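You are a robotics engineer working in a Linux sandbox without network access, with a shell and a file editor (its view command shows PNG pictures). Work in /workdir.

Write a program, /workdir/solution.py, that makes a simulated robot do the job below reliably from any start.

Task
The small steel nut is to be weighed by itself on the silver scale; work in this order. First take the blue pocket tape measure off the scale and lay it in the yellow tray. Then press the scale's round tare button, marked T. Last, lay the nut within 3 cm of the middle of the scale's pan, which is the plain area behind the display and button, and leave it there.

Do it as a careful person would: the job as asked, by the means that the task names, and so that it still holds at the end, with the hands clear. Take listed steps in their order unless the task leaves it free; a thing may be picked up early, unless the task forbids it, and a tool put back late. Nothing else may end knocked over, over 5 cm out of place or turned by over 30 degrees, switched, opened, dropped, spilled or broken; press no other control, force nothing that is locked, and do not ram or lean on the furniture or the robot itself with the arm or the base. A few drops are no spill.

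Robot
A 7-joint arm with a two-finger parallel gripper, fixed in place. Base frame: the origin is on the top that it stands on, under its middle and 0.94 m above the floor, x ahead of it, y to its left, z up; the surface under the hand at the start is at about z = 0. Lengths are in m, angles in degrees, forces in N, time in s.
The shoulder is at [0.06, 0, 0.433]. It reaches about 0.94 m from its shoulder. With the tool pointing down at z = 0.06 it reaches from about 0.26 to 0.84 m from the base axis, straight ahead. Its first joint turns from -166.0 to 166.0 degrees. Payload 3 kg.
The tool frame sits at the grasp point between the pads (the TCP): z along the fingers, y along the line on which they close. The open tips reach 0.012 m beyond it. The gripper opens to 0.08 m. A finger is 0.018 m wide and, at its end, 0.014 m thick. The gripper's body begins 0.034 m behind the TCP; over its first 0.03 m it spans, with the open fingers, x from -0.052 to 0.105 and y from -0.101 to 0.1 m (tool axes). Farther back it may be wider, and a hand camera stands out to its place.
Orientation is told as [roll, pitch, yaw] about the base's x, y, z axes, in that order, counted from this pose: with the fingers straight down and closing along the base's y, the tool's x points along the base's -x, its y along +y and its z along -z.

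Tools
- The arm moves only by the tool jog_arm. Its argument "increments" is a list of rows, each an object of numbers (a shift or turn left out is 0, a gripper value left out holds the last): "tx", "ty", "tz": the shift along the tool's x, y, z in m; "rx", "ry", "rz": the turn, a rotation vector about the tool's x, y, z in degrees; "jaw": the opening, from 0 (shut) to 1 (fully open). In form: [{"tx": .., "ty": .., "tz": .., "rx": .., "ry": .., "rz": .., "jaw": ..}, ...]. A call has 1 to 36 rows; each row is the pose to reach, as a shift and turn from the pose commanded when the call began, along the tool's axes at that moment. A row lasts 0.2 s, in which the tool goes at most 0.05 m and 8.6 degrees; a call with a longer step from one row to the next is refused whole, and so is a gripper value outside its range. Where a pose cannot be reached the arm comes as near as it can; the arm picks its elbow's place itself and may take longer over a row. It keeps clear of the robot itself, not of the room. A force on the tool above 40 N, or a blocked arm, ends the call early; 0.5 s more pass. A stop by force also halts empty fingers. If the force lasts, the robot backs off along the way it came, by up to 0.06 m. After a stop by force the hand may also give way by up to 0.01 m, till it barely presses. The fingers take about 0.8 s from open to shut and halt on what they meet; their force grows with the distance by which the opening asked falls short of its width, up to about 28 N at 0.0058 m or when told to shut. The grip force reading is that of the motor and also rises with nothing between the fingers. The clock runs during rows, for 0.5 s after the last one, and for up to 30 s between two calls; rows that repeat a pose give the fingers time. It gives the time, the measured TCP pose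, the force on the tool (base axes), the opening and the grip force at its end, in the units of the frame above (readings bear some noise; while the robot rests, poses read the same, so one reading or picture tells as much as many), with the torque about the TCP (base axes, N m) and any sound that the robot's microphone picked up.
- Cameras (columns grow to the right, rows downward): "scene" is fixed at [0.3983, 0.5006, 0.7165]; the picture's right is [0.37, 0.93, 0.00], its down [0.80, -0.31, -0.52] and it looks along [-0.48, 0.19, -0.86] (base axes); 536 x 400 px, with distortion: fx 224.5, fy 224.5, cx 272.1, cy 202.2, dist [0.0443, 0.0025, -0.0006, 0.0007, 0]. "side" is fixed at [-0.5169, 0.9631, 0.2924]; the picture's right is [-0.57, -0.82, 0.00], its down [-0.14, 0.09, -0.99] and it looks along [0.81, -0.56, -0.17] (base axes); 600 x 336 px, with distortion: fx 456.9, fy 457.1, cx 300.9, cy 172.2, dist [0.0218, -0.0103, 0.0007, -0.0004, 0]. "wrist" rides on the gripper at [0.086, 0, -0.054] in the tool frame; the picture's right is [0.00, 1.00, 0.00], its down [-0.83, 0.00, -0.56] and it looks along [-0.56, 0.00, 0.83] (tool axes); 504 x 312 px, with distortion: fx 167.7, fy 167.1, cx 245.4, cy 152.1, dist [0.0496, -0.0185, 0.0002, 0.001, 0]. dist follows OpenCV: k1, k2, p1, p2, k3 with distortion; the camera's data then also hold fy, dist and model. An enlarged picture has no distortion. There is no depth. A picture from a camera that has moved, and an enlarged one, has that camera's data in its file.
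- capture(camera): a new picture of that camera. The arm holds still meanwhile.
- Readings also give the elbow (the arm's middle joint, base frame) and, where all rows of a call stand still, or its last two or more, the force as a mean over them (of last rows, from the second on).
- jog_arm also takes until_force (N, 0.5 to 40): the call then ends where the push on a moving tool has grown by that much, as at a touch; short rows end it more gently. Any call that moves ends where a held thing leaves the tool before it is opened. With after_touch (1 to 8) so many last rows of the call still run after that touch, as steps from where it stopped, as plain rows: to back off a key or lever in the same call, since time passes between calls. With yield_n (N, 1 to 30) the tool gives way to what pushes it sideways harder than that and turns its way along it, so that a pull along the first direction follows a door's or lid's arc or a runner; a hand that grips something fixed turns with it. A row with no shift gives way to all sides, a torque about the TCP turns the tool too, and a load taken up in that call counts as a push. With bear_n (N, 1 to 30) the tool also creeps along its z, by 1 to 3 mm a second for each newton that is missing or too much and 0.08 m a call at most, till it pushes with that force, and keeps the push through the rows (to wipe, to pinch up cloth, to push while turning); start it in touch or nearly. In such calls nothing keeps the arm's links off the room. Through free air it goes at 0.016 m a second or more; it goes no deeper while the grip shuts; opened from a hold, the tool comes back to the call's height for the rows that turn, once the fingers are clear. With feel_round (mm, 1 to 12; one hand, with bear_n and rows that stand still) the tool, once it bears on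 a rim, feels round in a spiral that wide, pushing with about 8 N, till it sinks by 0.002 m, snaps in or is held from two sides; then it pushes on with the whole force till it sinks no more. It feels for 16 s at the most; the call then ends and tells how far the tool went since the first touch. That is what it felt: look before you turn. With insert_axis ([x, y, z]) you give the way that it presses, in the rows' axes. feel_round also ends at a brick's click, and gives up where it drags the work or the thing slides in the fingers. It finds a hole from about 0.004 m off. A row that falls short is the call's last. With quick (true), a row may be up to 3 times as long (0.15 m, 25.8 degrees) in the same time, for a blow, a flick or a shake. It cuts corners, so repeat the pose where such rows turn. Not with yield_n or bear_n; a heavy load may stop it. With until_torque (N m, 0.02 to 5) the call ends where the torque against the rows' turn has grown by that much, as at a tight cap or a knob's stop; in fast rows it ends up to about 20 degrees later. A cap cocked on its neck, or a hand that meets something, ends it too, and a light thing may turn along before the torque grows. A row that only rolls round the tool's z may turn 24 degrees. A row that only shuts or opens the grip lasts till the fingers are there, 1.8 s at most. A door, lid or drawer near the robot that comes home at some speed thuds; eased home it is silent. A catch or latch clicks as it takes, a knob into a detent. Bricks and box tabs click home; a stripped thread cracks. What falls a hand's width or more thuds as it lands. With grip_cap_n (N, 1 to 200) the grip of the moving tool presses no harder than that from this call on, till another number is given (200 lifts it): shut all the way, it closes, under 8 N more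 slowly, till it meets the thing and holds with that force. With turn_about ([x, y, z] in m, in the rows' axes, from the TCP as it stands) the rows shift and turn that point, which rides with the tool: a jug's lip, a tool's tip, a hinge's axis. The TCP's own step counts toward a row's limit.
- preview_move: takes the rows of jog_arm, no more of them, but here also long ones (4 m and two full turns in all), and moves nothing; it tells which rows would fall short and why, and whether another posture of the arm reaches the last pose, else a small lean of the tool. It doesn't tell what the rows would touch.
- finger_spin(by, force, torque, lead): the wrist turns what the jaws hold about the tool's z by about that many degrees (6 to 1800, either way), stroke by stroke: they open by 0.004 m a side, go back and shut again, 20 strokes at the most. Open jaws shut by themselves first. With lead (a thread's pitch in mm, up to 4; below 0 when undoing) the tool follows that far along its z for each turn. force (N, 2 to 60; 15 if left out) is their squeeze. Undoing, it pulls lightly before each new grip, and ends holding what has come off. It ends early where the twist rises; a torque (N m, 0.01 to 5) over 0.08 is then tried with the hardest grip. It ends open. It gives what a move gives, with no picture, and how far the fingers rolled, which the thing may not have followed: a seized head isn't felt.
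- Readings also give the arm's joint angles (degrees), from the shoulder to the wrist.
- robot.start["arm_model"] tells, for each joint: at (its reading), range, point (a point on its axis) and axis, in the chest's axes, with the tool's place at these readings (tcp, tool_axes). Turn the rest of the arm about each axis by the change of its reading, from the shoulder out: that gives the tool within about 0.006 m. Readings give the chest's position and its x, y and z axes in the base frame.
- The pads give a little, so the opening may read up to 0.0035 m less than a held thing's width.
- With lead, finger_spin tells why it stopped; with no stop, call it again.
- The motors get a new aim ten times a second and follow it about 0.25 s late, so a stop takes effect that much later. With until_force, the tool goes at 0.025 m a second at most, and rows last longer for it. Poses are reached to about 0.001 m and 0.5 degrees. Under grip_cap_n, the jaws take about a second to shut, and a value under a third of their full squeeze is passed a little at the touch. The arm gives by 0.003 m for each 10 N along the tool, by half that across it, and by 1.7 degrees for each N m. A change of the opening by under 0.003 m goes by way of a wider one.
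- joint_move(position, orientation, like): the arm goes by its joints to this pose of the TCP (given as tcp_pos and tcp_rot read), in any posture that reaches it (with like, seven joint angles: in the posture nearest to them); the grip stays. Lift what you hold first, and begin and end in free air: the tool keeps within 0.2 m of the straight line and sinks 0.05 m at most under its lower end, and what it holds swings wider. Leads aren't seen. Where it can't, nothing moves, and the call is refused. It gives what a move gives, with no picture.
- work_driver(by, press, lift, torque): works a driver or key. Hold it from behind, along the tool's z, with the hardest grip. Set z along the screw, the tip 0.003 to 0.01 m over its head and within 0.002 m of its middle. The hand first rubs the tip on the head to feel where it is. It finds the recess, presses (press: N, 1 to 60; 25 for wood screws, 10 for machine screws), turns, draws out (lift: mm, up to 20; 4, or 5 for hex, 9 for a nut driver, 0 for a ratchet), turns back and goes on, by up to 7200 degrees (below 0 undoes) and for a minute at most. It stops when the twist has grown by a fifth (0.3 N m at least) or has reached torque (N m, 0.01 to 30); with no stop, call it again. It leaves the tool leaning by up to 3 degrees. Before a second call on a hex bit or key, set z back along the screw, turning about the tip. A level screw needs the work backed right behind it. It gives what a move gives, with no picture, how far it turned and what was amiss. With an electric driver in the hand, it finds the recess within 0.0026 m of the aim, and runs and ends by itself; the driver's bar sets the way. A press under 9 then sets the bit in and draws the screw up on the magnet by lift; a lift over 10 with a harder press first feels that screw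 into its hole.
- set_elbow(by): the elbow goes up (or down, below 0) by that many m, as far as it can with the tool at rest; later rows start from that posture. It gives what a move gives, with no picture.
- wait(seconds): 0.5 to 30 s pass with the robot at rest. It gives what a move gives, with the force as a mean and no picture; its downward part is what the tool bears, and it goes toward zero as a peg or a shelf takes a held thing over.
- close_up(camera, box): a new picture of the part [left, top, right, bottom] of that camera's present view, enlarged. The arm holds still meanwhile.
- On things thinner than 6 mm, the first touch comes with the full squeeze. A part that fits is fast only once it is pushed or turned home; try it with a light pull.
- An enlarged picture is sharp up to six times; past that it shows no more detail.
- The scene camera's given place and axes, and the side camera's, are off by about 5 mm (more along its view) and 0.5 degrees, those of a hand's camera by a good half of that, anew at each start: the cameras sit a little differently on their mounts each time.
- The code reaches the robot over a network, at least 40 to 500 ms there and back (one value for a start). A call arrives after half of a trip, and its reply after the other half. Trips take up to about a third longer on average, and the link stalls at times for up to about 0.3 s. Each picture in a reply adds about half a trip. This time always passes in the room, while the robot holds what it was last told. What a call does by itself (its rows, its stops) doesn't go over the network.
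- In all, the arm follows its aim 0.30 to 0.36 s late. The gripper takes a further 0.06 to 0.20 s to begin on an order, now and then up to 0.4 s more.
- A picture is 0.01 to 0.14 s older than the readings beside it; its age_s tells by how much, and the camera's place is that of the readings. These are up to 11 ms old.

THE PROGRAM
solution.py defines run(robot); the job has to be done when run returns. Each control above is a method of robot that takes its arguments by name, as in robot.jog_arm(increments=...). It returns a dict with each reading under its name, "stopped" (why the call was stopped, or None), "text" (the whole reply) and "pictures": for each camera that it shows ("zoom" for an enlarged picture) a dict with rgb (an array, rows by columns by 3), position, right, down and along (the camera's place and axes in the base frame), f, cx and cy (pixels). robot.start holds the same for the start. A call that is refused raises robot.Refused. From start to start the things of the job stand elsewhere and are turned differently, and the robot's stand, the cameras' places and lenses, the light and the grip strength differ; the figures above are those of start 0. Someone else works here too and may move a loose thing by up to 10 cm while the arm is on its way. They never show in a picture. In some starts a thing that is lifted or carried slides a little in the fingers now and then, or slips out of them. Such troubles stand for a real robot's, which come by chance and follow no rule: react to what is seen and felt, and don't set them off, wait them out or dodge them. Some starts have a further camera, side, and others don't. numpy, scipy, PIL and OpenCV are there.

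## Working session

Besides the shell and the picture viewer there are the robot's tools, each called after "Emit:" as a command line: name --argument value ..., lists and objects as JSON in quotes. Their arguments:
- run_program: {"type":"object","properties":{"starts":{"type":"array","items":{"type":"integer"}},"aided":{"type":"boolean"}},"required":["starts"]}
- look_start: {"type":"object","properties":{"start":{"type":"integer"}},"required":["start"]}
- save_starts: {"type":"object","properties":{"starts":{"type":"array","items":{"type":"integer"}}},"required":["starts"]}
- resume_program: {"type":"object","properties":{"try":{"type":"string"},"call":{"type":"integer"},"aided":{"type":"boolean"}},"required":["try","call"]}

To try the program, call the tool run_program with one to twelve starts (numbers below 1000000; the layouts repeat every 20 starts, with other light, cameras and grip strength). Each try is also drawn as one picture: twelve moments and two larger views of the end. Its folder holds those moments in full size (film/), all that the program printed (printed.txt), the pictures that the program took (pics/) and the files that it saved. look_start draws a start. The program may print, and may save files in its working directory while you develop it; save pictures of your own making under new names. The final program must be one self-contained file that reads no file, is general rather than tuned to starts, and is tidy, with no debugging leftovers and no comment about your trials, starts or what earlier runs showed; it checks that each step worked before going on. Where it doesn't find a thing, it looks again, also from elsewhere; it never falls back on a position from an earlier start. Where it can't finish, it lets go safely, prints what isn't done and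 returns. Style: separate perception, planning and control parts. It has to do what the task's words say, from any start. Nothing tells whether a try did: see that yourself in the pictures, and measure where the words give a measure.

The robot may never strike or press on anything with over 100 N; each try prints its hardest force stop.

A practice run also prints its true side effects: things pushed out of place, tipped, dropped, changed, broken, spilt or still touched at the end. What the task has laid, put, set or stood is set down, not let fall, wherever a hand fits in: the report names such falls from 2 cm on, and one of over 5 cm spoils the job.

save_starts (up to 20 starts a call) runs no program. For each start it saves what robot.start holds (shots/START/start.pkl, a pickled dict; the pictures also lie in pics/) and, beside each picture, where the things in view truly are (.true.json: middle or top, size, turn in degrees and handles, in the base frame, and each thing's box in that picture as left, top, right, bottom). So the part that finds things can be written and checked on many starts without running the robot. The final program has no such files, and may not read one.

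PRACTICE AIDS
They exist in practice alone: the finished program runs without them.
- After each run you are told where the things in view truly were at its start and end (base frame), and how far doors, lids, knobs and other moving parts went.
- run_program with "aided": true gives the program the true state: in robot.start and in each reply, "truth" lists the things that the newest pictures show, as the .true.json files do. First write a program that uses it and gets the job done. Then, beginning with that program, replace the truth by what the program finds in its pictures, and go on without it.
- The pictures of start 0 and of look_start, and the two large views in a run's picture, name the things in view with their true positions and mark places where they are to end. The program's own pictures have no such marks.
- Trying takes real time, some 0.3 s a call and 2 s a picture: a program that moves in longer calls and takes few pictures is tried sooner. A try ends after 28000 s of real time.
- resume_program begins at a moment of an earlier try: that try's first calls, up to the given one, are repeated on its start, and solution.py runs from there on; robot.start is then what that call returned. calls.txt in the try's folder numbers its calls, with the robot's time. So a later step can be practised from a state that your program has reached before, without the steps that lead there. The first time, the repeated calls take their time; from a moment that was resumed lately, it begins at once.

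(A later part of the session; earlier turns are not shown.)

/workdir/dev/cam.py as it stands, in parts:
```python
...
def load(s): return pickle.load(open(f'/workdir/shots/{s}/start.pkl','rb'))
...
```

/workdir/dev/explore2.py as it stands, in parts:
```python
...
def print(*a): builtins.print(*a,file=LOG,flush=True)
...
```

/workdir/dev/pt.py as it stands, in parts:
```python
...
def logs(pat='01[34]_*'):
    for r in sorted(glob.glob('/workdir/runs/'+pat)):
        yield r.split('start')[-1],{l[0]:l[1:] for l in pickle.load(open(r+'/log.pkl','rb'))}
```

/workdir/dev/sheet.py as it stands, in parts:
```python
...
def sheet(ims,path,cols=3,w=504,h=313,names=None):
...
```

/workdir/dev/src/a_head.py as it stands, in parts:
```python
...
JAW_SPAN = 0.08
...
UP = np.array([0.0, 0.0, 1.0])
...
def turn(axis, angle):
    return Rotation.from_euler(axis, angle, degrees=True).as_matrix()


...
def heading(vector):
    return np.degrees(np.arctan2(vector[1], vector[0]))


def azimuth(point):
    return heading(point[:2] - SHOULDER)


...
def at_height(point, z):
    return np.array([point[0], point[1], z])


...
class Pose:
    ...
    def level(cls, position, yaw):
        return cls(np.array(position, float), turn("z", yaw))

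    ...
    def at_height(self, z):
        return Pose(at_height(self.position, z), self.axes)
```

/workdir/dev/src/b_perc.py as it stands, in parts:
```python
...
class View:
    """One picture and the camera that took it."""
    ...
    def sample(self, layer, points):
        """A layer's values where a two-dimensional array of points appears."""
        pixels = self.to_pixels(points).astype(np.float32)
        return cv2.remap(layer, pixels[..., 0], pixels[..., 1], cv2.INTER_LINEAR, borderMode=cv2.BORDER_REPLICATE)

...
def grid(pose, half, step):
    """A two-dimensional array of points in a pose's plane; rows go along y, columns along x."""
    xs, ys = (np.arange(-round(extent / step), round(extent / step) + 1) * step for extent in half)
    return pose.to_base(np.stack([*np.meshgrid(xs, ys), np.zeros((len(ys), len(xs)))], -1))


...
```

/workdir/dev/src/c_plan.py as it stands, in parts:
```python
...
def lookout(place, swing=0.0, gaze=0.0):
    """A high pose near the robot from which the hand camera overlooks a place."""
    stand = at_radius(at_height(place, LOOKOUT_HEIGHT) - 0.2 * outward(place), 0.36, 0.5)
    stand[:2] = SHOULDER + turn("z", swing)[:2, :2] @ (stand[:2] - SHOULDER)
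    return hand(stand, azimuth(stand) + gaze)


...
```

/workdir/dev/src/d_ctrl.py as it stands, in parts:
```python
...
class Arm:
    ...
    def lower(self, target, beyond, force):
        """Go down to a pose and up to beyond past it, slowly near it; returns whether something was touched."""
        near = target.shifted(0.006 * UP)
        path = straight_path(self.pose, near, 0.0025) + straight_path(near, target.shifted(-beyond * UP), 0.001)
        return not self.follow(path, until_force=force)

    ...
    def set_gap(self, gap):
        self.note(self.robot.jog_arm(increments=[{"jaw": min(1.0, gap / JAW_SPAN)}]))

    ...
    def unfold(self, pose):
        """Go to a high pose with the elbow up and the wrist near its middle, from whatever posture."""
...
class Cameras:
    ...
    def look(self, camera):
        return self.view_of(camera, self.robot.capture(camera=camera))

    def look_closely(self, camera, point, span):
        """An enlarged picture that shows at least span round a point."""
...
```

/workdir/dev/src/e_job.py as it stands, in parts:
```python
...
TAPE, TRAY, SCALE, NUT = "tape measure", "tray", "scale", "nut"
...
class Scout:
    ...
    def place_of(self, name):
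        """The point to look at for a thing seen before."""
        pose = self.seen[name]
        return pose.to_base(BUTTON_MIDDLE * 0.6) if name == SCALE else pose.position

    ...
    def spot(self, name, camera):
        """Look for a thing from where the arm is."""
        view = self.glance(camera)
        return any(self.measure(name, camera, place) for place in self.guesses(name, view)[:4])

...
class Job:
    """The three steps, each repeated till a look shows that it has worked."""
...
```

```bash
cd /workdir/runs/015_start2; ls; cut -c1-230 log.txt | head -230
```

```text
calls.txt
film
film.png
log.txt
pics
printed.txt
rec.pkl
solution.py
   0.0 1 capture {'camera': 'scene'}
   0.0       measure_scale [0.4423 0.6467 0.018 ] yaw -137.0 tilt 0.0 err [-0.  -2.4  0. ] -2.0 truetilt None
   0.0       measure_tray [0.1557 0.5612 0.    ] yaw 39.7 tilt 0.0 err [ 4.1 -3.1 -2. ] -0.3 truetilt None
   0.0 2 close_up {'camera': 'scene', 'box': [260, 188, 349, 255]}
   0.0       measure_tape [0.4387 0.6491 0.0426] yaw 44.5 tilt 1.8 err [-2.7 -5.9  8.6] -0.5 truetilt 0
   3.4 3 jog_arm 9 {}  [0.3013, 0.3795, 0.3603] [0.0, 0.0, 0.0] F [-0.37, -0.32, 0.02] gap 0.08   
   5.8 4 joint_move 0 {}  [0.3124, 0.4317, 0.3601] [0.3, 0.1, 59.7] F [0.1, -0.4, -0.7] gap 0.08   
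   6.8 5 jog_arm 1 {} {'jaw': 1.0} [0.3122, 0.4318, 0.3602] [0.3, 0.0, 59.6] F [-0.07, -0.26, 0.38] gap 0.08   
   6.8 6 capture {'camera': 'wrist'}
   6.8       measure_scale None
   6.8       measure_tray [0.1632 0.549  0.    ] yaw 40.2 tilt 0.0 err [-10.1  -1.   -2. ] 0.2 truetilt None
   6.8 7 close_up {'camera': 'wrist', 'box': [198, 146, 282, 198]}
   6.8       measure_tape [0.4367 0.6255 0.0494] yaw 50.2 tilt 3.6 err [15.4  9.3 15.4] 5.2 truetilt 0
   6.8 8 capture {'camera': 'wrist'}
   6.8       measure_scale None
   6.8       measure_tray [0.1633 0.5492 0.    ] yaw 40.5 tilt 0.0 err [-9.9 -1.2 -2. ] 0.5 truetilt None
   6.8 9 close_up {'camera': 'wrist', 'box': [329, 110, 413, 162]}
   6.8       measure_nut None
   6.8 10 close_up {'camera': 'wrist', 'box': [43, 101, 127, 153]}
   6.8       measure_nut None
   6.8 11 close_up {'camera': 'wrist', 'box': [46, 108, 130, 160]}
   6.8       measure_nut None
   6.8 12 close_up {'camera': 'wrist', 'box': [322, 123, 406, 175]}
   6.8       measure_nut None
  13.8 13 jog_arm 15 {}  [0.4376, 0.6248, 0.1229] [-0.4, 0.0, 59.1] F [-0.16, 0.29, -0.53] gap 0.08   
  13.8 14 close_up {'camera': 'wrist', 'box': [141, 84, 352, 215]}
  13.8       measure_tape [0.447  0.6435 0.0295] yaw 45.5 tilt 1.0 err [-4.6  3.9 -4.5] 0.5 truetilt 0
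  15.6 15 jog_arm 3 {}  [0.4463, 0.6418, 0.1206] [0.3, 0.1, 59.1] F [0.25, 0.59, -0.08] gap 0.08   
  15.6 16 close_up {'camera': 'wrist', 'box': [149, 82, 341, 201]}
  15.6       measure_tape [0.4469 0.6436 0.0298] yaw 45.8 tilt 0.6 err [-4.6  3.7 -4.2] 0.8 truetilt 0
  18.6 17 jog_arm 9 {}  [0.4471, 0.6457, 0.1229] [-0.1, 0.1, 98.8] F [0.36, 0.05, 0.07] gap 0.08   
  18.6 18 close_up {'camera': 'wrist', 'box': [149, 78, 342, 197]}
  18.6       measure_tape [0.4488 0.6406 0.0341] yaw 42.6 tilt 4.5 err [-3.8  7.2  0.1] -2.4 truetilt 0
  22.6 19 jog_arm 14 {}  [0.4488, 0.6403, 0.1212] [0.2, 0.0, 19.3] F [0.28, 0.46, 0.14] gap 0.08   
  22.6 20 close_up {'camera': 'wrist', 'box': [146, 81, 343, 203]}
  22.6       measure_tape [0.445  0.6432 0.0311] yaw 45.2 tilt 0.5 err [-3.   2.7 -2.9] 0.2 truetilt 0
  22.6       mount_error (array([-0.0032, -0.0004, -0.0013]), 0.0024449166559223595)
  25.6 21 jog_arm 9 {}  [0.4445, 0.6439, 0.1221] [-0.2, 0.1, 58.7] F [-0.11, -0.02, -0.25] gap 0.08   
  25.6 22 close_up {'camera': 'wrist', 'box': [148, 80, 341, 200]}
  25.6       measure_tape [0.447  0.6433 0.0299] yaw 45.0 tilt 0.9 err [-4.4  4.  -4.1] 0.0 truetilt 0
  28.8 23 jog_arm 10 {}  [0.4466, 0.6429, 0.121] [-0.3, 0.1, 98.9] F [-0.07, -0.12, -0.39] gap 0.08   
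  28.8 24 close_up {'camera': 'wrist', 'box': [148, 81, 341, 200]}
  28.8       measure_tape [0.4489 0.6401 0.0348] yaw 41.7 tilt 4.7 err [-3.5  7.6  0.8] -3.3 truetilt 0
  32.9 25 jog_arm 14 {}  [0.4498, 0.6393, 0.1234] [0.3, 0.0, 19.2] F [0.03, -0.17, -0.01] gap 0.08   
  32.9 26 close_up {'camera': 'wrist', 'box': [147, 80, 343, 201]}
  32.9       measure_tape [0.4443 0.6428 0.0316] yaw 46.1 tilt 1.3 err [-2.2  2.4 -2.4] 1.1 truetilt 0
  32.9       mount_error (array([-0.0037, -0.0001, -0.0009]), 0.00270145941203628)
  35.9 27 jog_arm 9 {}  [0.4444, 0.6433, 0.1213] [0.2, 0.0, 58.9] F [-0.02, 0.31, -0.23] gap 0.08   
  35.9 28 close_up {'camera': 'wrist', 'box': [147, 80, 342, 201]}
  35.9       measure_tape [0.4462 0.6423 0.0313] yaw 42.3 tilt 1.5 err [-3.1  4.2 -2.7] -2.7 truetilt 0
  39.2 29 jog_arm 10 {}  [0.4459, 0.6421, 0.1226] [-0.1, 0.3, 99.1] F [0.22, 0.31, -0.04] gap 0.08   
  39.2 30 close_up {'camera': 'wrist', 'box': [148, 81, 341, 200]}
  39.2       measure_tape [0.4489 0.6401 0.0346] yaw 41.6 tilt 4.5 err [-3.5  7.6  0.6] -3.4 truetilt 0
  43.6 31 jog_arm 15 {}  [0.4485, 0.6401, 0.1227] [0.2, 0.1, 19.1] F [0.33, 0.05, -0.13] gap 0.08   
  43.6 32 close_up {'camera': 'wrist', 'box': [147, 81, 342, 202]}
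  43.6       measure_tape [0.4443 0.6429 0.0314] yaw 45.7 tilt 0.9 err [-2.3  2.5 -2.6] 0.7 truetilt 0
  43.6       mount_error (array([-0.0039, -0.0001, -0.0006]), 0.0021929309155380803)
  44.9 33 jog_arm 1 {} {'jaw': 1.0} [0.4485, 0.6401, 0.1226] [0.2, 0.1, 19.2] F [0.05, -0.06, 0.0] gap 0.08   
  47.6 34 jog_arm 9 {}  [0.4447, 0.6438, 0.121] [0.1, 0.1, 59.0] F [0.26, -0.22, -0.05] gap 0.08   
  47.6 35 close_up {'camera': 'wrist', 'box': [147, 79, 342, 200]}
  47.6       measure_tape [0.4468 0.6432 0.0301] yaw 45.5 tilt 0.9 err [-4.2  3.9 -3.9] 0.5 truetilt 0
  47.6 36 capture {'camera': 'wrist'}
  47.6       measure_scale [0.4505 0.6409 0.018 ] yaw -133.8 tilt 0.0 err [-1.7  7.5 -0. ] 1.2 truetilt None
  47.6       measure_tray None
  47.6 37 preview_move every row is in reach
  50.5 38 jog_arm 6 {}  [0.4474, 0.6427, 0.122] [0.0, 0.0, 45.4] F [-0.11, -0.04, -0.05] gap 0.08   
  50.5 39 close_up {'camera': 'wrist', 'box': [149, 80, 342, 199]}
  50.5       measure_tape [0.4455 0.6424 0.0313] yaw 46.2 tilt 1.4 err [-2.8  3.6 -2.7] 1.2 truetilt 0
  53.0 40 jog_arm 7 {}  [0.4461, 0.6428, 0.0725] [0.0, -0.1, 45.4] F [0.2, 0.26, -0.31] gap 0.08   
  55.2 41 jog_arm 21 {'until_force': 5}  [0.4455, 0.6427, 0.0612] [0.2, 0.0, 45.4] F [0.0, 0.3, 1.0] gap 0.08 stopped in row 8: the force on the tool changed by as much as was asked; the commanded pose now lies on the row's line, 
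  55.2 PRINT Trying again to lay the tape measure in the tray: the fingers met something on the way down.
  56.3 42 jog_arm 1 {} {'jaw': 1.0} [0.4455, 0.6427, 0.0613] [0.1, 0.0, 45.4] F [0.27, 0.48, 0.82] gap 0.08   
  58.3 43 jog_arm 6 {}  [0.4442, 0.6427, 0.1243] [0.0, 0.0, 45.4] F [0.01, -0.36, 0.35] gap 0.08   
  59.3 44 jog_arm 1 {} {'jaw': 1.0} [0.4442, 0.6427, 0.1242] [0.0, 0.0, 45.4] F [0.03, -0.07, 0.0] gap 0.08   
  60.4 45 jog_arm 1 {} {'jaw': 1.0} [0.4442, 0.6427, 0.1242] [0.0, 0.0, 45.4] F [-0.04, -0.13, -0.15] gap 0.08   
  62.4 46 jog_arm 6 {}  [0.4459, 0.6419, 0.1219] [-0.1, 0.0, 59.1] F [-0.15, 0.02, -0.12] gap 0.08   
  62.4 47 close_up {'camera': 'wrist', 'box': [149, 80, 342, 200]}
  62.4       measure_tape [0.4105 0.6741 0.0367] yaw 46.2 tilt 2.4 err [ 1.  10.2  2.7] 1.2 truetilt 0
  64.9 48 jog_arm 6 {}  [0.4107, 0.6747, 0.1219] [0.0, -0.1, 62.4] F [-0.18, 0.37, 0.06] gap 0.08   
  64.9 49 close_up {'camera': 'wrist', 'box': [145, 80, 345, 204]}
  64.9       measure_tape [0.4086 0.6788 0.0341] yaw 43.2 tilt 2.4 err [-1.   5.5  0.1] -1.8 truetilt 0
  66.9 50 jog_arm 3 {}  [0.4084, 0.6789, 0.1221] [0.0, -0.1, 62.9] F [-0.12, 0.1, -0.11] gap 0.08   
  66.9 51 close_up {'camera': 'wrist', 'box': [146, 81, 343, 202]}
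  66.9       measure_tape [0.4085 0.6792 0.0341] yaw 42.3 tilt 2.1 err [-1.2  5.2  0.1] -2.7 truetilt 0
  66.9 52 capture {'camera': 'wrist'}
  66.9       measure_scale [0.4503 0.6453 0.018 ] yaw -132.3 tilt 0.0 err [-4.7  4.3 -0. ] 2.7 truetilt None
  66.9       measure_tray None
  66.9 53 preview_move every row is in reach
  70.2 54 jog_arm 7 {}  [0.4087, 0.6791, 0.1219] [-0.2, 0.1, 42.4] F [-0.13, 0.08, -0.05] gap 0.08   
  70.2 55 close_up {'camera': 'wrist', 'box': [147, 81, 344, 202]}
  70.2       measure_tape [0.4087 0.6819 0.03  ] yaw 44.1 tilt 1.0 err [-3.3  3.4 -4. ] -0.9 truetilt 0
  72.8 56 jog_arm 7 {}  [0.4087, 0.6818, 0.072] [-0.2, 0.1, 42.4] F [-0.03, 0.02, -0.32] gap 0.08   
  77.8 57 jog_arm 21 {'until_force': 5}  [0.4085, 0.6817, 0.0365] [0.2, -0.1, 42.4] F [0.02, 0.06, -0.12] gap 0.08   
  80.0 58 jog_arm 1 {} {'jaw': 0.0} [0.4085, 0.6817, 0.0366] [0.2, -0.1, 42.4] F [-0.05, 0.0, 0.1] gap 0.0652   
  81.8 59 jog_arm 5 {}  [0.4082, 0.6821, 0.0637] [0.2, -0.1, 42.4] F [0.43, -0.04, -0.88] gap 0.0652   
  81.8 60 capture {'camera': 'scene'}
  81.8       measure_scale [0.4409 0.643  0.018 ] yaw -138.4 tilt 0.0 err [ 3.6 -0.8  0. ] -3.4 truetilt None
  81.8       measure_tray [0.1558 0.5611 0.    ] yaw 39.8 tilt 0.0 err [ 4.  -3.2 -2. ] -0.2 truetilt None
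  81.8 61 capture {'camera': 'wrist'}
  81.8       measure_held_tape [0.4117 0.6806 0.0548] yaw 41.9 tilt 0.0 err [-5.3  4.2 -6.2] -2.1 truetilt 0
  81.8 62 preview_move every row is in reach
  88.9 63 jog_arm 27 {}  [0.1589, 0.5508, 0.0695] [0.2, -0.1, 42.4] F [-0.17, -0.17, -1.51] gap 0.0652   
  88.9 64 capture {'camera': 'wrist'}
  88.9       measure_held_tape [0.1627 0.5499 0.0604] yaw 42.4 tilt 0.0 err [-5.4  4.  -6.6] -1.6 truetilt 0
  88.9       measure_tray None
  88.9 65 capture {'camera': 'scene'}
  88.9       measure_scale [0.4423 0.6464 0.018 ] yaw -137.1 tilt 0.0 err [ 0.2 -2.2 -0. ] -2.1 truetilt None
  88.9       measure_tray None
  88.9 66 preview_move every row is in reach
  91.4 67 jog_arm 4 {}  [0.1608, 0.5506, 0.069] [0.2, -0.1, 42.4] F [-0.01, 0.19, -1.05] gap 0.0652   
  91.4 68 capture {'camera': 'wrist'}
  91.4       measure_held_tape [0.165  0.5498 0.0599] yaw 41.5 tilt 0.0 err [-5.6  4.3 -6.1] -2.5 truetilt 0
  91.4       measure_tray None
  91.4 69 capture {'camera': 'scene'}
  91.4       measure_scale [0.4418 0.6451 0.018 ] yaw -137.7 tilt 0.0 err [ 1.5 -1.6  0. ] -2.7 truetilt None
  91.4       measure_tray None
  91.4 70 preview_move every row is in reach
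  93.9 71 jog_arm 4 {}  [0.1598, 0.5502, 0.0686] [0.2, -0.1, 42.4] F [0.0, -0.08, -1.11] gap 0.0652   
  93.9 72 capture {'camera': 'wrist'}
  93.9       measure_held_tape [0.1641 0.5494 0.0596] yaw 41.6 tilt 0.0 err [-6.1  3.9 -6.4] -2.4 truetilt 0
  93.9       measure_tray [0.157  0.5554 0.    ] yaw 39.5 tilt 0.0 err [-1.  -0.4 -2. ] -0.5 truetilt None
  93.9 73 preview_move every row is in reach
  96.2 74 jog_arm 4 {}  [0.1537, 0.5569, 0.0696] [0.2, -0.1, 42.4] F [0.13, 0.24, -1.2] gap 0.0652   
  96.2 75 capture {'camera': 'wrist'}
  96.2       measure_held_tape [0.1578 0.556  0.0602] yaw 41.8 tilt 0.0 err [-5.6  4.  -6.8] -2.2 truetilt 0
  96.2       measure_tray [0.1566 0.5557 0.    ] yaw 39.6 tilt 0.0 err [-0.6 -0.2 -2. ] -0.4 truetilt None
 103.2 76 jog_arm 32 {'until_force': 3}  [0.1527, 0.5577, 0.0225] [0.2, -0.1, 42.4] F [0.7, 0.4, 0.7] gap 0.0652 stopped in row 30: the force on the tool changed by as much as was asked; the commanded pose now lies on the row's li
 104.6 77 jog_arm 1 {} {'jaw': 0.95} [0.1528, 0.5576, 0.0224] [0.2, -0.1, 42.4] F [-0.03, 0.12, -0.12] gap 0.0763   
 107.0 78 jog_arm 8 {}  [0.1536, 0.5573, 0.1251] [0.2, -0.1, 42.4] F [-0.15, -0.4, 0.13] gap 0.0763   
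 108.7 79 jog_arm 1 {} {'jaw': 1.0} [0.1536, 0.5573, 0.125] [0.2, -0.1, 42.4] F [-0.21, -0.05, -0.15] gap 0.0799   
 111.4 80 jog_arm 9 {}  [0.1563, 0.5549, 0.1223] [0.1, -0.1, 79.8] F [-0.15, 0.42, 0.22] gap 0.0799   
 111.4 81 close_up {'camera': 'wrist', 'box': [153, 78, 335, 191]}
 111.4       measure_tape [0.1566 0.5574 0.0149] yaw 46.5 tilt 1.8 err [-5.7  3.6 -5.1] 2.5 truetilt 0
 111.4 82 capture {'camera': 'wrist'}
 111.4       measure_scale None
 111.4       measure_tray [0.162  0.5483 0.    ] yaw 38.3 tilt 0.0 err [-10.6   1.   -2. ] -1.7 truetilt None
 114.9 83 jog_arm 10 {}  [0.3498, 0.6914, 0.1242] [0.0, -0.1, 67.7] F [0.4, 0.46, -0.09] gap 0.0799   
 114.9 84 close_up {'camera': 'wrist', 'box': [153, 78, 335, 190]}
 114.9       measure_scale [0.448  0.6421 0.018 ] yaw -133.9 tilt 0.0 err [-0.8  4.8  0. ] 1.1 truetilt None
 114.9 85 preview_move every row is in reach
 116.9 86 jog_arm 3 {}  [0.3497, 0.6908, 0.1254] [-0.2, 0.2, 66.1] F [-0.15, -0.09, 0.2] gap 0.0799   
 116.9 87 close_up {'camera': 'wrist', 'box': [155, 78, 335, 189]}
 116.9       measure_scale [0.4458 0.6403 0.018 ] yaw -134.8 tilt 0.0 err [ 2.   4.6 -0. ] 0.2 truetilt None
 120.1 88 jog_arm 9 {}  [0.3345, 0.6744, 0.0628] [0.1, -0.1, 66.6] F [0.08, 0.0, -0.06] gap 0.0799   
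 121.8 89 jog_arm 1 {} {'jaw': 0.0} [0.3345, 0.6745, 0.0629] [0.1, -0.1, 66.7] F [0.03, 0.02, -0.03] gap 0.0   
 124.4 90 jog_arm 9 {}  [0.3344, 0.6741, 0.0364] [0.1, -0.1, 66.1] F [-0.09, 0.18, -0.06] gap 0.0   
 126.1 91 wait 0 {'seconds': 1.0}  [0.3344, 0.6741, 0.0364] [0.1, -0.1, 66.1] F [-0.09, -0.25, 0.01] gap 0.0   
 127.7 92 jog_arm 4 {}  [0.3344, 0.6743, 0.0354] [0.1, -0.1, 66.1] F [-0.02, -0.23, -0.02] gap 0.0   
 129.3 93 jog_arm 4 {}  [0.3344, 0.6743, 0.0354] [0.1, 0.0, 66.1] F [0.05, -0.19, 0.0] gap 0.0   
 131.0 94 jog_arm 4 {}  [0.3343, 0.6741, 0.0343] [0.1, 0.0, 66.1] F [0.02, -0.16, 0.2] gap 0.0   
 132.6 95 jog_arm 4 {}  [0.3343, 0.6741, 0.0344] [0.1, 0.0, 66.1] F [0.24, -0.12, 0.12] gap 0.0   
 134.2 96 jog_arm 4 {}  [0.3345, 0.6741, 0.0333] [0.1, 0.0, 66.1] F [-0.04, 0.05, -0.14] gap 0.0   
 135.9 97 jog_arm 4 {}  [0.3345, 0.6741, 0.0333] [0.1, 0.0, 66.1] F [0.08, -0.14, -0.18] gap 0.0   
 137.5 98 jog_arm 4 {}  [0.3344, 0.6742, 0.0326] [0.1, -0.1, 66.1] F [-0.24, -0.01, 0.76] gap 0.0   
 139.1 99 jog_arm 4 {}  [0.3346, 0.6742, 0.0323] [0.1, 0.0, 66.1] F [-0.04, -0.45, 1.4] gap 0.0   
 140.8 100 jog_arm 4 {}  [0.3346, 0.6742, 0.0323] [0.1, -0.1, 66.1] F [-0.33, -0.07, 1.61] gap 0.0   
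 142.4 101 jog_arm 4 {}  [0.3343, 0.675, 0.0315] [0.1, 0.0, 66.1] F [0.71, -1.3, 1.9] gap 0.0   ['heard: click']
 144.0 102 jog_arm 4 {}  [0.3343, 0.675, 0.0315] [0.1, 0.0, 66.1] F [0.58, -1.08, 1.75] gap 0.0   
 145.7 103 jog_arm 4 {}  [0.3335, 0.6742, 0.031] [0.1, 0.0, 66.1] F [0.54, 1.07, 1.9] gap 0.0   
 147.3 104 jog_arm 4 {}  [0.3335, 0.6742, 0.0308] [0.1, -0.1, 66.1] F [-0.32, -0.62, 2.56] gap 0.0   
 148.9 105 jog_arm 4 {}  [0.3336, 0.6743, 0.0308] [0.2, 0.0, 66.2] F [-2.74, -3.48, 5.78] gap 0.0   
 151.2 106 jog_arm 7 {}  [0.3339, 0.6747, 0.1222] [0.1, 0.0, 66.1] F [-0.04, -0.34, 0.67] gap 0.0   
 153.0 107 jog_arm 1 {} {'jaw': 1.0} [0.3339, 0.6748, 0.1222] [0.1, 0.0, 66.1] F [0.0, 0.0, 0.0] gap 0.08   
 154.4 108 jog_arm 3 {}  [0.348, 0.6893, 0.1246] [-0.2, 0.3, 67.1] F [-0.01, 0.44, 0.16] gap 0.08   
 154.4 109 close_up {'camera': 'wrist', 'box': [155, 79, 335, 191]}
 154.4       measure_scale [0.4477 0.642  0.018 ] yaw -134.0 tilt 0.0 err [-0.5  4.7 -0. ] 1.0 truetilt None
 154.4 110 close_up {'camera': 'wrist', 'box': [187, 128, 282, 187]}
 154.4       display_glyphs 2
 156.1 111 jog_arm 1 {} {'jaw': 1.0} [0.348, 0.6894, 0.1247] [-0.2, 0.3, 67.1] F [0.44, -0.37, -0.07] gap 0.08   
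 160.1 112 jog_arm 16 {}  [0.2541, 0.4608, 0.3607] [0.1, -0.2, 67.6] F [-0.14, -1.12, 0.02] gap 0.08   
 160.1 113 capture {'camera': 'wrist'}
 160.1       measure_scale None
 160.1       measure_tray [0.1628 0.5506 0.    ] yaw 40.8 tilt 0.0 err [-9.3 -1.1 -2. ] 0.8 truetilt None
 160.1 114 close_up {'camera': 'wrist', 'box': [313, 124, 397, 176]}
 160.1       measure_nut None
 160.1 115 close_up {'camera': 'wrist', 'box': [315, 126, 399, 178]}
 160.1       measure_nut None
 160.1 116 close_up {'camera': 'wrist', 'box': [281, 99, 365, 151]}
 160.1       measure_nut None
 160.1 117 close_up {'camera': 'wrist', 'box': [274, 67, 358, 119]}
 160.1       measure_nut [0.1089 0.5515 0.004 ] yaw 2.4 tilt 0.0 err [163.  -63.4   0. ] 17.4 truetilt 0
 165.7 118 jog_arm 15 {}  [0.1078, 0.5504, 0.0934] [-0.2, 0.0, 84.7] F [0.03, 0.47, -0.54] gap 0.08   
 165.7 119 close_up {'camera': 'wrist', 'box': [193, 112, 293, 173]}
 165.7       measure_nut None
 165.7 120 capture {'camera': 'wrist'}
 165.7       measure_scale None
 165.7       measure_tray [0.1562 0.5541 0.    ] yaw 40.3 tilt 0.0 err [-2.3  1.7 -2. ] 0.3 truetilt None
 165.7 121 close_up {'camera': 'wrist', 'box': [260, 162, 344, 214]}
 165.7       measure_nut [0.0413 0.6241 0.004 ] yaw 9.4 tilt 0.0 err [ 159.5 -162.5    0. ] 24.4 truetilt 0
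 169.0 122 jog_arm 7 {}  [0.0427, 0.6252, 0.0892] [0.3, 0.1, 91.6] F [0.09, 0.62, -0.17] gap 0.08   
 169.0 123 close_up {'camera': 'wrist', 'box': [196, 111, 296, 173]}
 169.0       measure_nut [0.0197 0.6301 0.004 ] yaw 24.9 tilt 0.0 err [ 170.5 -182.     0. ] -20.1 truetilt 0
 170.8 124 jog_arm 3 {}  [0.0205, 0.6289, 0.0916] [0.0, 0.0, 93.9] F [-0.53, -0.03, -0.01] gap 0.08   
 170.8 125 close_up {'camera': 'wrist', 'box': [197, 112, 295, 173]}
 170.8       measure_nut [0.0027 0.6347 0.004 ] yaw 24.4 tilt 0.0 err [ 179.3 -197.3    0. ] -20.6 truetilt 0
 172.5 126 jog_arm 3 {}  [0.0034, 0.6345, 0.0901] [0.0, 0.0, 94.9] F [-0.52, 0.08, -0.12] gap 0.08   
 172.5 127 close_up {'camera': 'wrist', 'box': [196, 112, 295, 173]}
 172.5       measure_nut [-0.0109  0.6385  0.004 ] yaw 22.9 tilt 0.0 err [ 186.2 -209.6    0. ] -22.1 truetilt 0
 174.2 128 jog_arm 3 {}  [-0.0102, 0.6377, 0.0888] [0.0, 0.0, 96.5] F [-0.07, 0.29, -0.02] gap 0.08   
 174.2 129 close_up {'camera': 'wrist', 'box': [196, 113, 295, 175]}
 174.2       measure_nut [-0.0199  0.641   0.004 ] yaw 23.9 tilt 0.0 err [ 190.9 -217.7    0. ] -21.1 truetilt 0
 175.9 130 jog_arm 3 {}  [-0.0201, 0.6414, 0.0903] [0.0, 0.0, 97.0] F [-0.08, 0.21, 0.11] gap 0.08   
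 175.9 131 close_up {'camera': 'wrist', 'box': [195, 111, 294, 173]}
 175.9       measure_nut [-0.0285  0.6451  0.004 ] yaw 24.2 tilt 0.0 err [ 194.  -226.7    0. ] -20.8 truetilt 0
 177.7 132 jog_arm 3 {}  [-0.0298, 0.6457, 0.0905] [0.0, 0.0, 98.1] F [-0.4, 0.03, -0.1] gap 0.08   
 177.7 133 close_up {'camera': 'wrist', 'box': [194, 111, 293, 172]}
 177.7       measure_nut [-0.0353  0.6492  0.004 ] yaw 24.2 tilt 0.0 err [ 196.  -234.4    0. ] -20.8 truetilt 0
 179.4 134 jog_arm 3 {}  [-0.0351, 0.6493, 0.0904] [0.0, 0.0, 98.1] F [-0.04, 0.04, -0.06] gap 0.08   
 179.4 135 close_up {'camera': 'wrist', 'box': [196, 112, 295, 173]}
 179.4       measure_nut [-0.0401  0.6524  0.004 ] yaw 23.9 tilt 0.0 err [ 197.1 -240.     0. ] -21.1 truetilt 0
 181.1 136 jog_arm 3 {}  [-0.0402, 0.6517, 0.0898] [0.0, -0.1, 98.9] F [0.01, 0.23, -0.22] gap 0.08   
 181.1 137 close_up {'camera': 'wrist', 'box': [195, 112, 294, 174]}
 181.1       measure_nut [-0.0433  0.6543  0.004 ] yaw 22.6 tilt 0.0 err [ 198.  -243.7    0. ] -22.4 truetilt 0
 182.8 138 jog_arm 3 {}  [-0.0442, 0.6554, 0.0897] [0.0, -0.1, 98.9] F [-0.02, 0.05, 0.19] gap 0.08   
 182.8 139 close_up {'camera': 'wrist', 'box': [194, 111, 294, 172]}
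 182.8       measure_nut [-0.0467  0.657   0.004 ] yaw 22.1 tilt 0.0 err [ 198.5 -248.     0. ] -22.9 truetilt 0
 184.6 140 jog_arm 3 {}  [-0.0456, 0.6569, 0.0904] [0.0, -0.1, 98.9] F [-0.13, -0.12, 0.04] gap 0.08   
 184.6 141 close_up {'camera': 'wrist', 'box': [197, 112, 295, 173]}
 184.6       measure_nut [-0.0481  0.6591  0.004 ] yaw 23.1 tilt 0.0 err [ 198.  -250.5    0. ] -21.9 truetilt 0
 184.6 142 preview_move every row is in reach
 187.1 143 jog_arm 6 {}  [-0.0475, 0.6578, 0.0891] [-0.1, 0.4, 83.4] F [0.09, 0.19, -0.48] gap 0.08   
 187.1 144 close_up {'camera': 'wrist', 'box': [196, 114, 295, 175]}
 187.1       measure_nut [-0.0701  0.6597  0.004 ] yaw 24.1 tilt 0.0 err [ 213.1 -266.5    0. ] -20.9 truetilt 0
 188.8 145 jog_arm 3 {}  [-0.0693, 0.6594, 0.09] [0.1, 0.0, 83.4] F [-0.37, -0.04, 0.0] gap 0.08   
 188.8 146 close_up {'camera': 'wrist', 'box': [196, 112, 295, 173]}
 188.8       measure_nut [-0.0887  0.6603  0.004 ] yaw 20.2 tilt 0.0 err [ 225.9 -280.     0. ] -24.8 truetilt 0
 190.5 147 jog_arm 3 {}  [-0.0887, 0.6606, 0.0902] [0.1, 0.0, 82.9] F [-0.39, 0.24, 0.06] gap 0.08   
 190.5 148 close_up {'camera': 'wrist', 'box': [195, 111, 294, 173]}
 190.5       measure_nut [-0.1065  0.6615  0.004 ] yaw 21.0 tilt 0.0 err [ 237.6 -293.5    0. ] -24.0 truetilt 0
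 192.2 149 jog_arm 3 {}  [-0.1078, 0.6615, 0.0902] [-0.3, -0.3, 83.0] F [0.14, 0.36, -0.28] gap 0.08   
```

View /workdir/runs/015_start2/film.png

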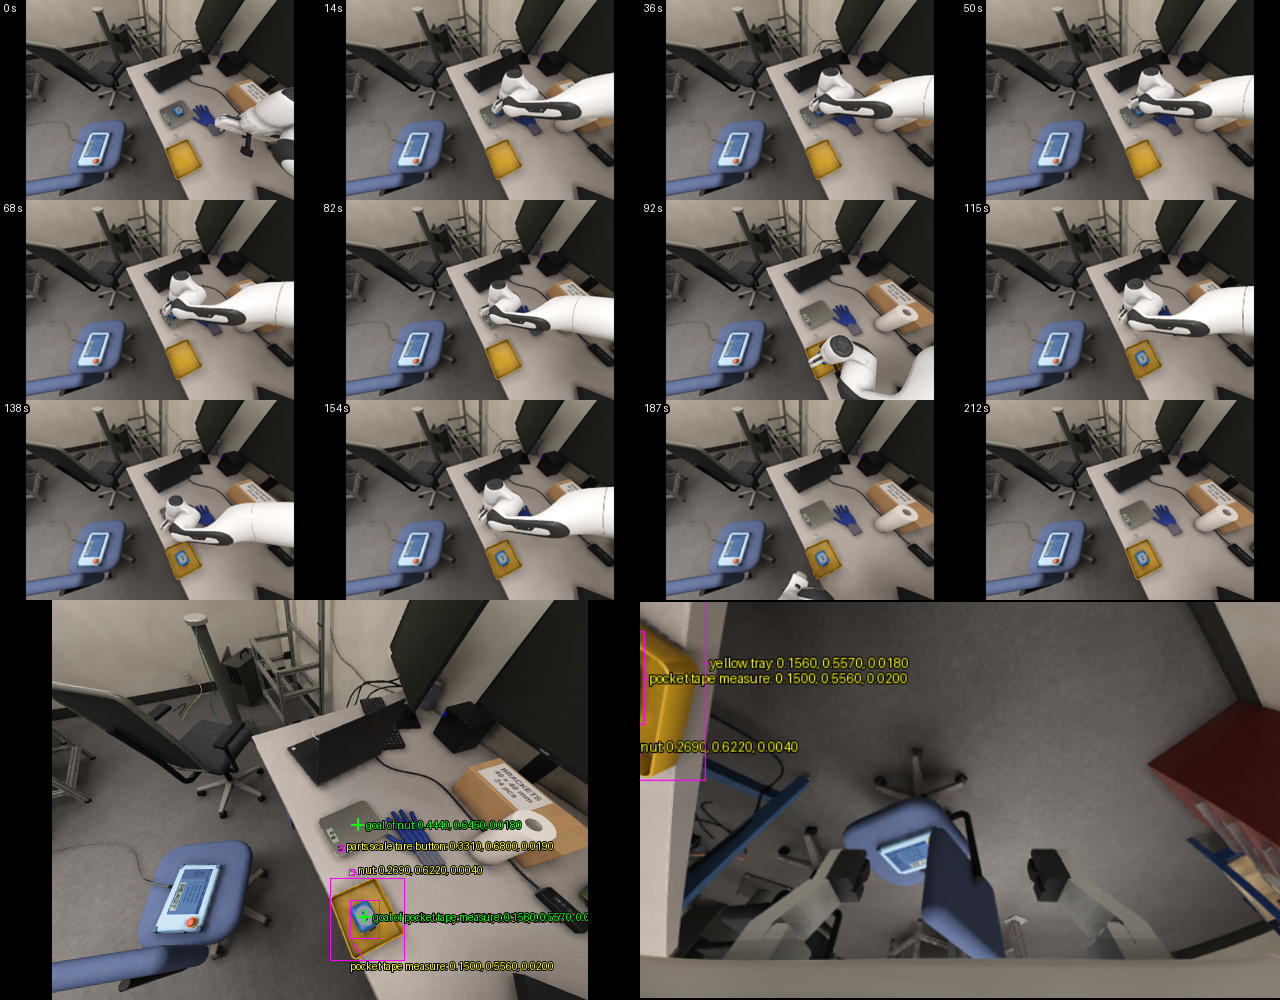

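```bash
cd /workdir; cat dev/sheet.py; cat dev/pt.py; cat > dev/show.py <<'E'
import sys,pickle,glob,numpy as np
sys.path.insert(0,'/workdir/dev')
from sheet import sheet
run=glob.glob('/workdir/runs/%s_*'%sys.argv[1])[0]
rec={r[0]:r for r in pickle.load(open(run+'/rec.pkl','rb'))}
ns=[int(a) for a in sys.argv[2].split(',')]
cols=int(sys.argv[3]) if len(sys.argv)>3 else 3
w=int(sys.argv[4]) if len(sys.argv)>4 else 504
sheet([np.asarray(rec[n][3]['rgb']) for n in ns],'/workdir/dev/v/show.png',cols,w,int(w*312/504),[str(n) for n in ns])
E
python dev/show.py 015 6,113,117,119,121,123,64,72,18
```

```text
import cv2, numpy as np
def sheet(ims,path,cols=3,w=504,h=313,names=None):
    out=[]
    for i,im in enumerate(ims):
        im=np.ascontiguousarray(im)
        if im.ndim==2: im=np.dstack([im]*3)
        k=min(w/im.shape[1],h/im.shape[0]); im=cv2.resize(im[:,:,::-1],None,fx=k,fy=k,interpolation=cv2.INTER_AREA if k<1 else cv2.INTER_CUBIC)
        c=np.zeros((h,w,3),np.uint8); c[:im.shape[0],:im.shape[1]]=im[:h,:w]
        if names: cv2.putText(c,str(names[i]),(4,14),0,0.45,(0,0,255),1)
        out.append(c)
    while len(out)%cols: out.append(np.zeros((h,w,3),np.uint8))
    cv2.imwrite(path,np.vstack([np.hstack(out[i:i+cols]) for i in range(0,len(out),cols)]))
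import sys,pickle,glob,os,json,time,numpy as np
exec(open('/workdir/dev/src/a_head.py').read()+open('/workdir/dev/src/b_perc.py').read())
np.set_printoptions(precision=4,suppress=True,linewidth=170)
from cam import load,truth
from sheet import sheet
STARTS=sorted(int(s) for s in os.listdir('/workdir/shots'))
def logs(pat='01[34]_*'):
    for r in sorted(glob.glob('/workdir/runs/'+pat)):
        yield r.split('start')[-1],{l[0]:l[1:] for l in pickle.load(open(r+'/log.pkl','rb'))}
```

View /workdir/dev/v/show.png

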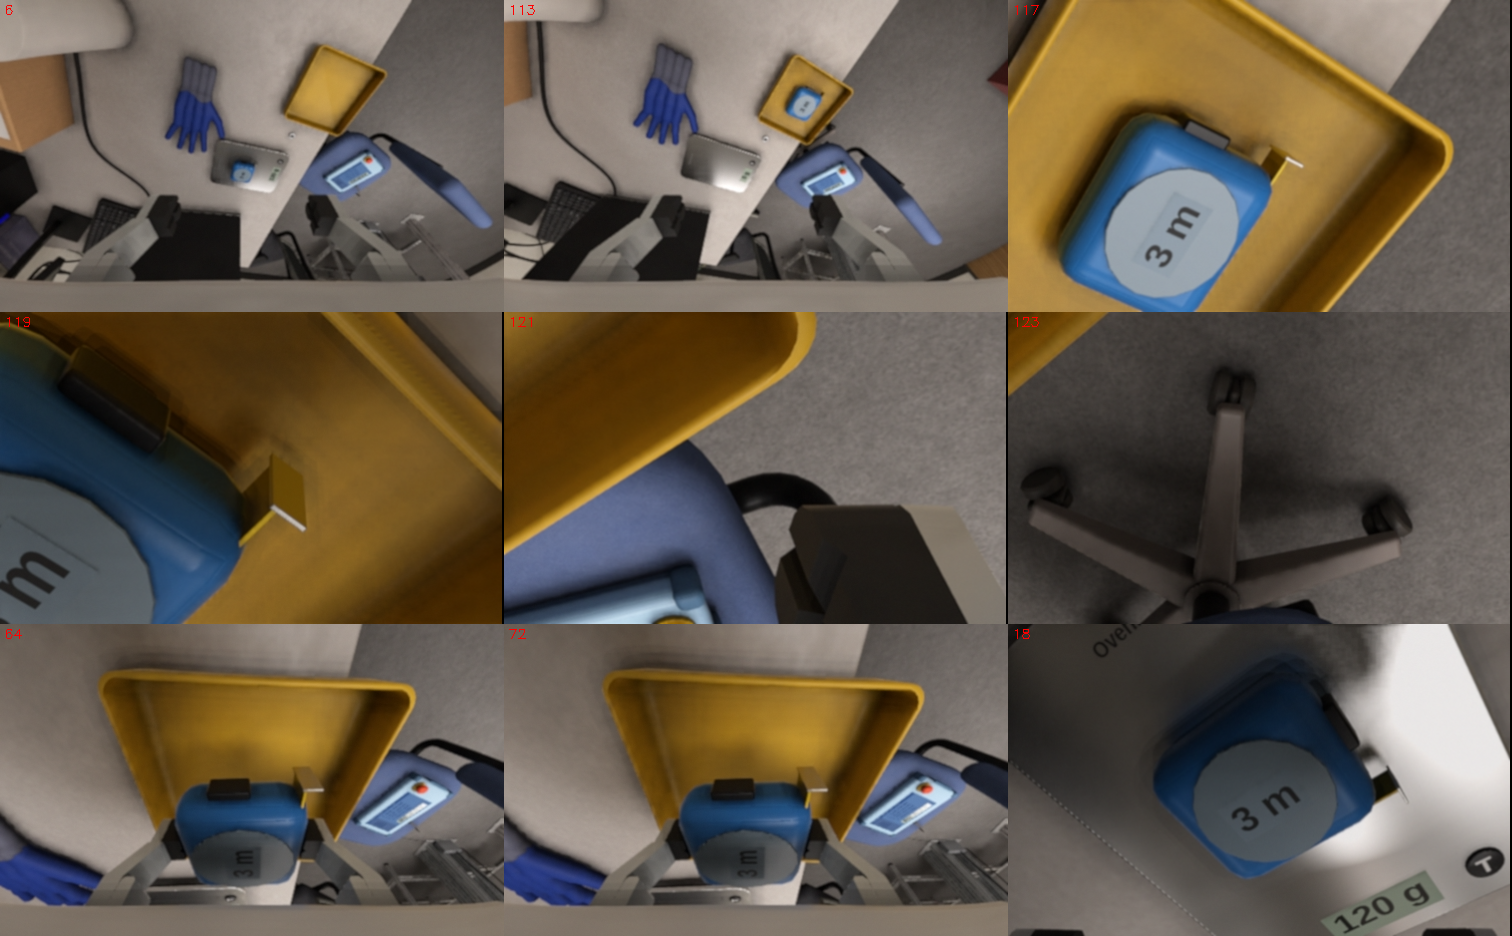

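```bash
cd /workdir/dev; cat > t9.py <<'E'
from pt import *
ims=[];names=[]
for s,L in logs():
    if not ims: print(list(L.keys()))
    for k,v in L.items():
        if 'nut' in k.lower():
            pic=v[0] if isinstance(v[0],dict) and 'rgb' in v[0] else None
            print(s,k,[type(x) for x in v], pic['rgb'].shape if pic else None, round(pic['f']) if pic else None)
    ims.append(1)
    if len(ims)>1: break
E
python t9.py; sed -n 1,200p explore2.py | grep -n "log\|shot\|close" | head -40
```

```text
['scene_scale', 'over', 'over_z', 'tape', 'tape_z', 'fingers', 'pregrasp', 'held', 'overtray', 'intray', 'button', 'button_z', 'shut', 'pressed', 'after', 'nut', 'nut_z', 'nutheld', 'end', 'end_z']
9 nut [<class 'dict'>, <class 'numpy.ndarray'>, <class 'numpy.ndarray'>, <class 'dict'>] (312, 504, 3) 168
9 nut_z [<class 'dict'>, <class 'numpy.ndarray'>, <class 'numpy.ndarray'>, <class 'dict'>] (313, 504, 3) 841
9 nutheld [<class 'dict'>, <class 'numpy.ndarray'>, <class 'numpy.ndarray'>, <class 'dict'>] (312, 504, 3) 168
12 nut [<class 'dict'>, <class 'numpy.ndarray'>, <class 'numpy.ndarray'>, <class 'dict'>] (312, 504, 3) 168
12 nut_z [<class 'dict'>, <class 'numpy.ndarray'>, <class 'numpy.ndarray'>, <class 'dict'>] (313, 504, 3) 831
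8:LOG=open('log.txt','w')
11:    def __init__(s,robot): s.r=robot; s.take(robot.start); s.T={}; s.upd(robot.start); s.log=[]
30:        r=s.r.capture(camera=cam) if box is None else s.r.close_up(camera=cam,box=[int(b) for b in box])
33:        s.log.append((name,p,s.p,s.R,dict(s.T)))
43:    finally: pickle.dump(a.log,open('log.pkl','wb'))
99:    pickle.dump(a.log,open('log.pkl','wb'))
```

```bash
cd /workdir/dev; cat > t9.py <<'E'
from pt import *
ims=[];names=[]
for s,L in logs():
    for k in ('over_z','nut_z','end_z'):
        if k not in L: continue
        pic,p,R,T=L[k]
        v=View(pic); n=np.array(T['nut']['centre'])
        g=grid(Pose.level(n+UP*0.004,heading(v.axes[0])),(0.022,0.022),0.0003)[::-1]
        ims.append(v.sample(v.rgb,g).astype(np.uint8)); names.append(s+k[:3])
print(len(ims))
sheet(ims,'v/a.png',9,160,160,names)
E
python t9.py
```

```text
27
```

View /workdir/dev/v/a.png

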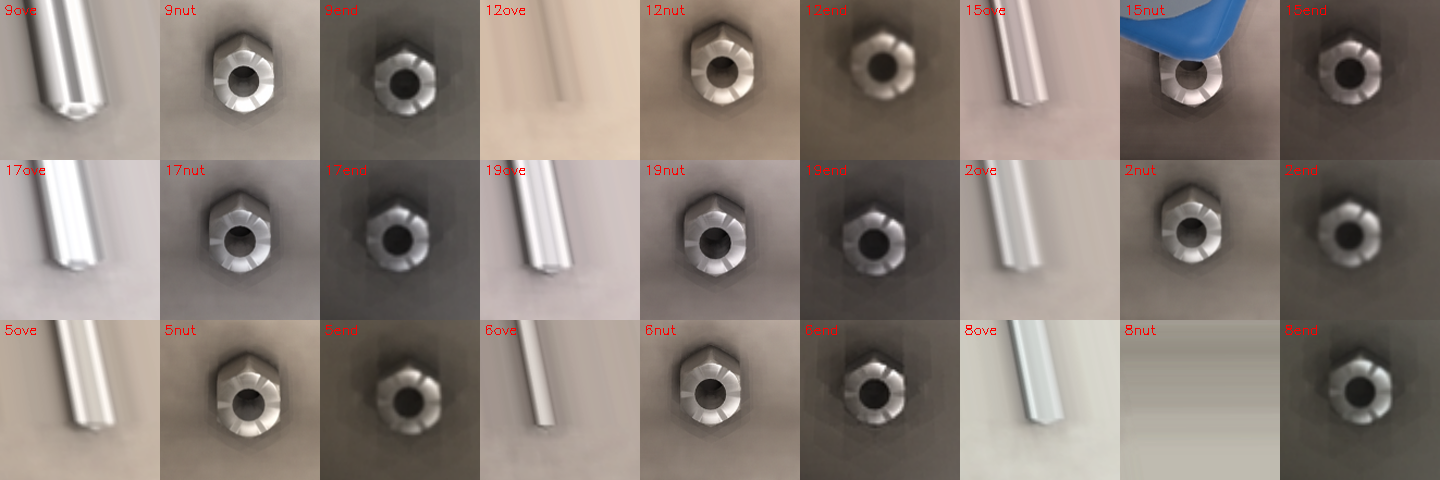

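```bash
cd /workdir/dev; cat > collect1.py <<'E'

def run(robot):
    job = Job(robot); arm, scout = job.arm, job.scout
    if scout.spot(TAPE, "scene"):
        scout.focus = scout.place_of(TAPE)
    f = at_height(scout.focus, 0.01)
    scout.cameras.look_closely("scene", f, 0.45)
    arm.unfold(lookout(scout.focus))
    arm.set_gap(JAW_SPAN)
    scout.cameras.look("wrist")
    for d in ((0,0),(-0.24,0),(0.24,0),(0,0.3),(0,-0.3)):
        scout.cameras.look_closely("wrist", f + turn("z", azimuth(f)) @ [*d, 0], 0.3)
    n = np.array([t for t in robot.start["truth"] if t["name"]=="nut"][0]["centre"]) if any(t["name"]=="nut" for t in robot.start["truth"]) else np.array(_T["nut"]["centre"])
    scout.cameras.look_closely("wrist", n, 0.06)
    scout.cameras.look_closely("scene", n, 0.06)
    scout.cameras.look_closely("scene", n, 0.3)
E
cat src/a_head.py src/b_perc.py src/c_plan.py src/d_ctrl.py src/e_job.py collect1.py src/z_dev.py > ../solution.py
```

```text
(no output)
```

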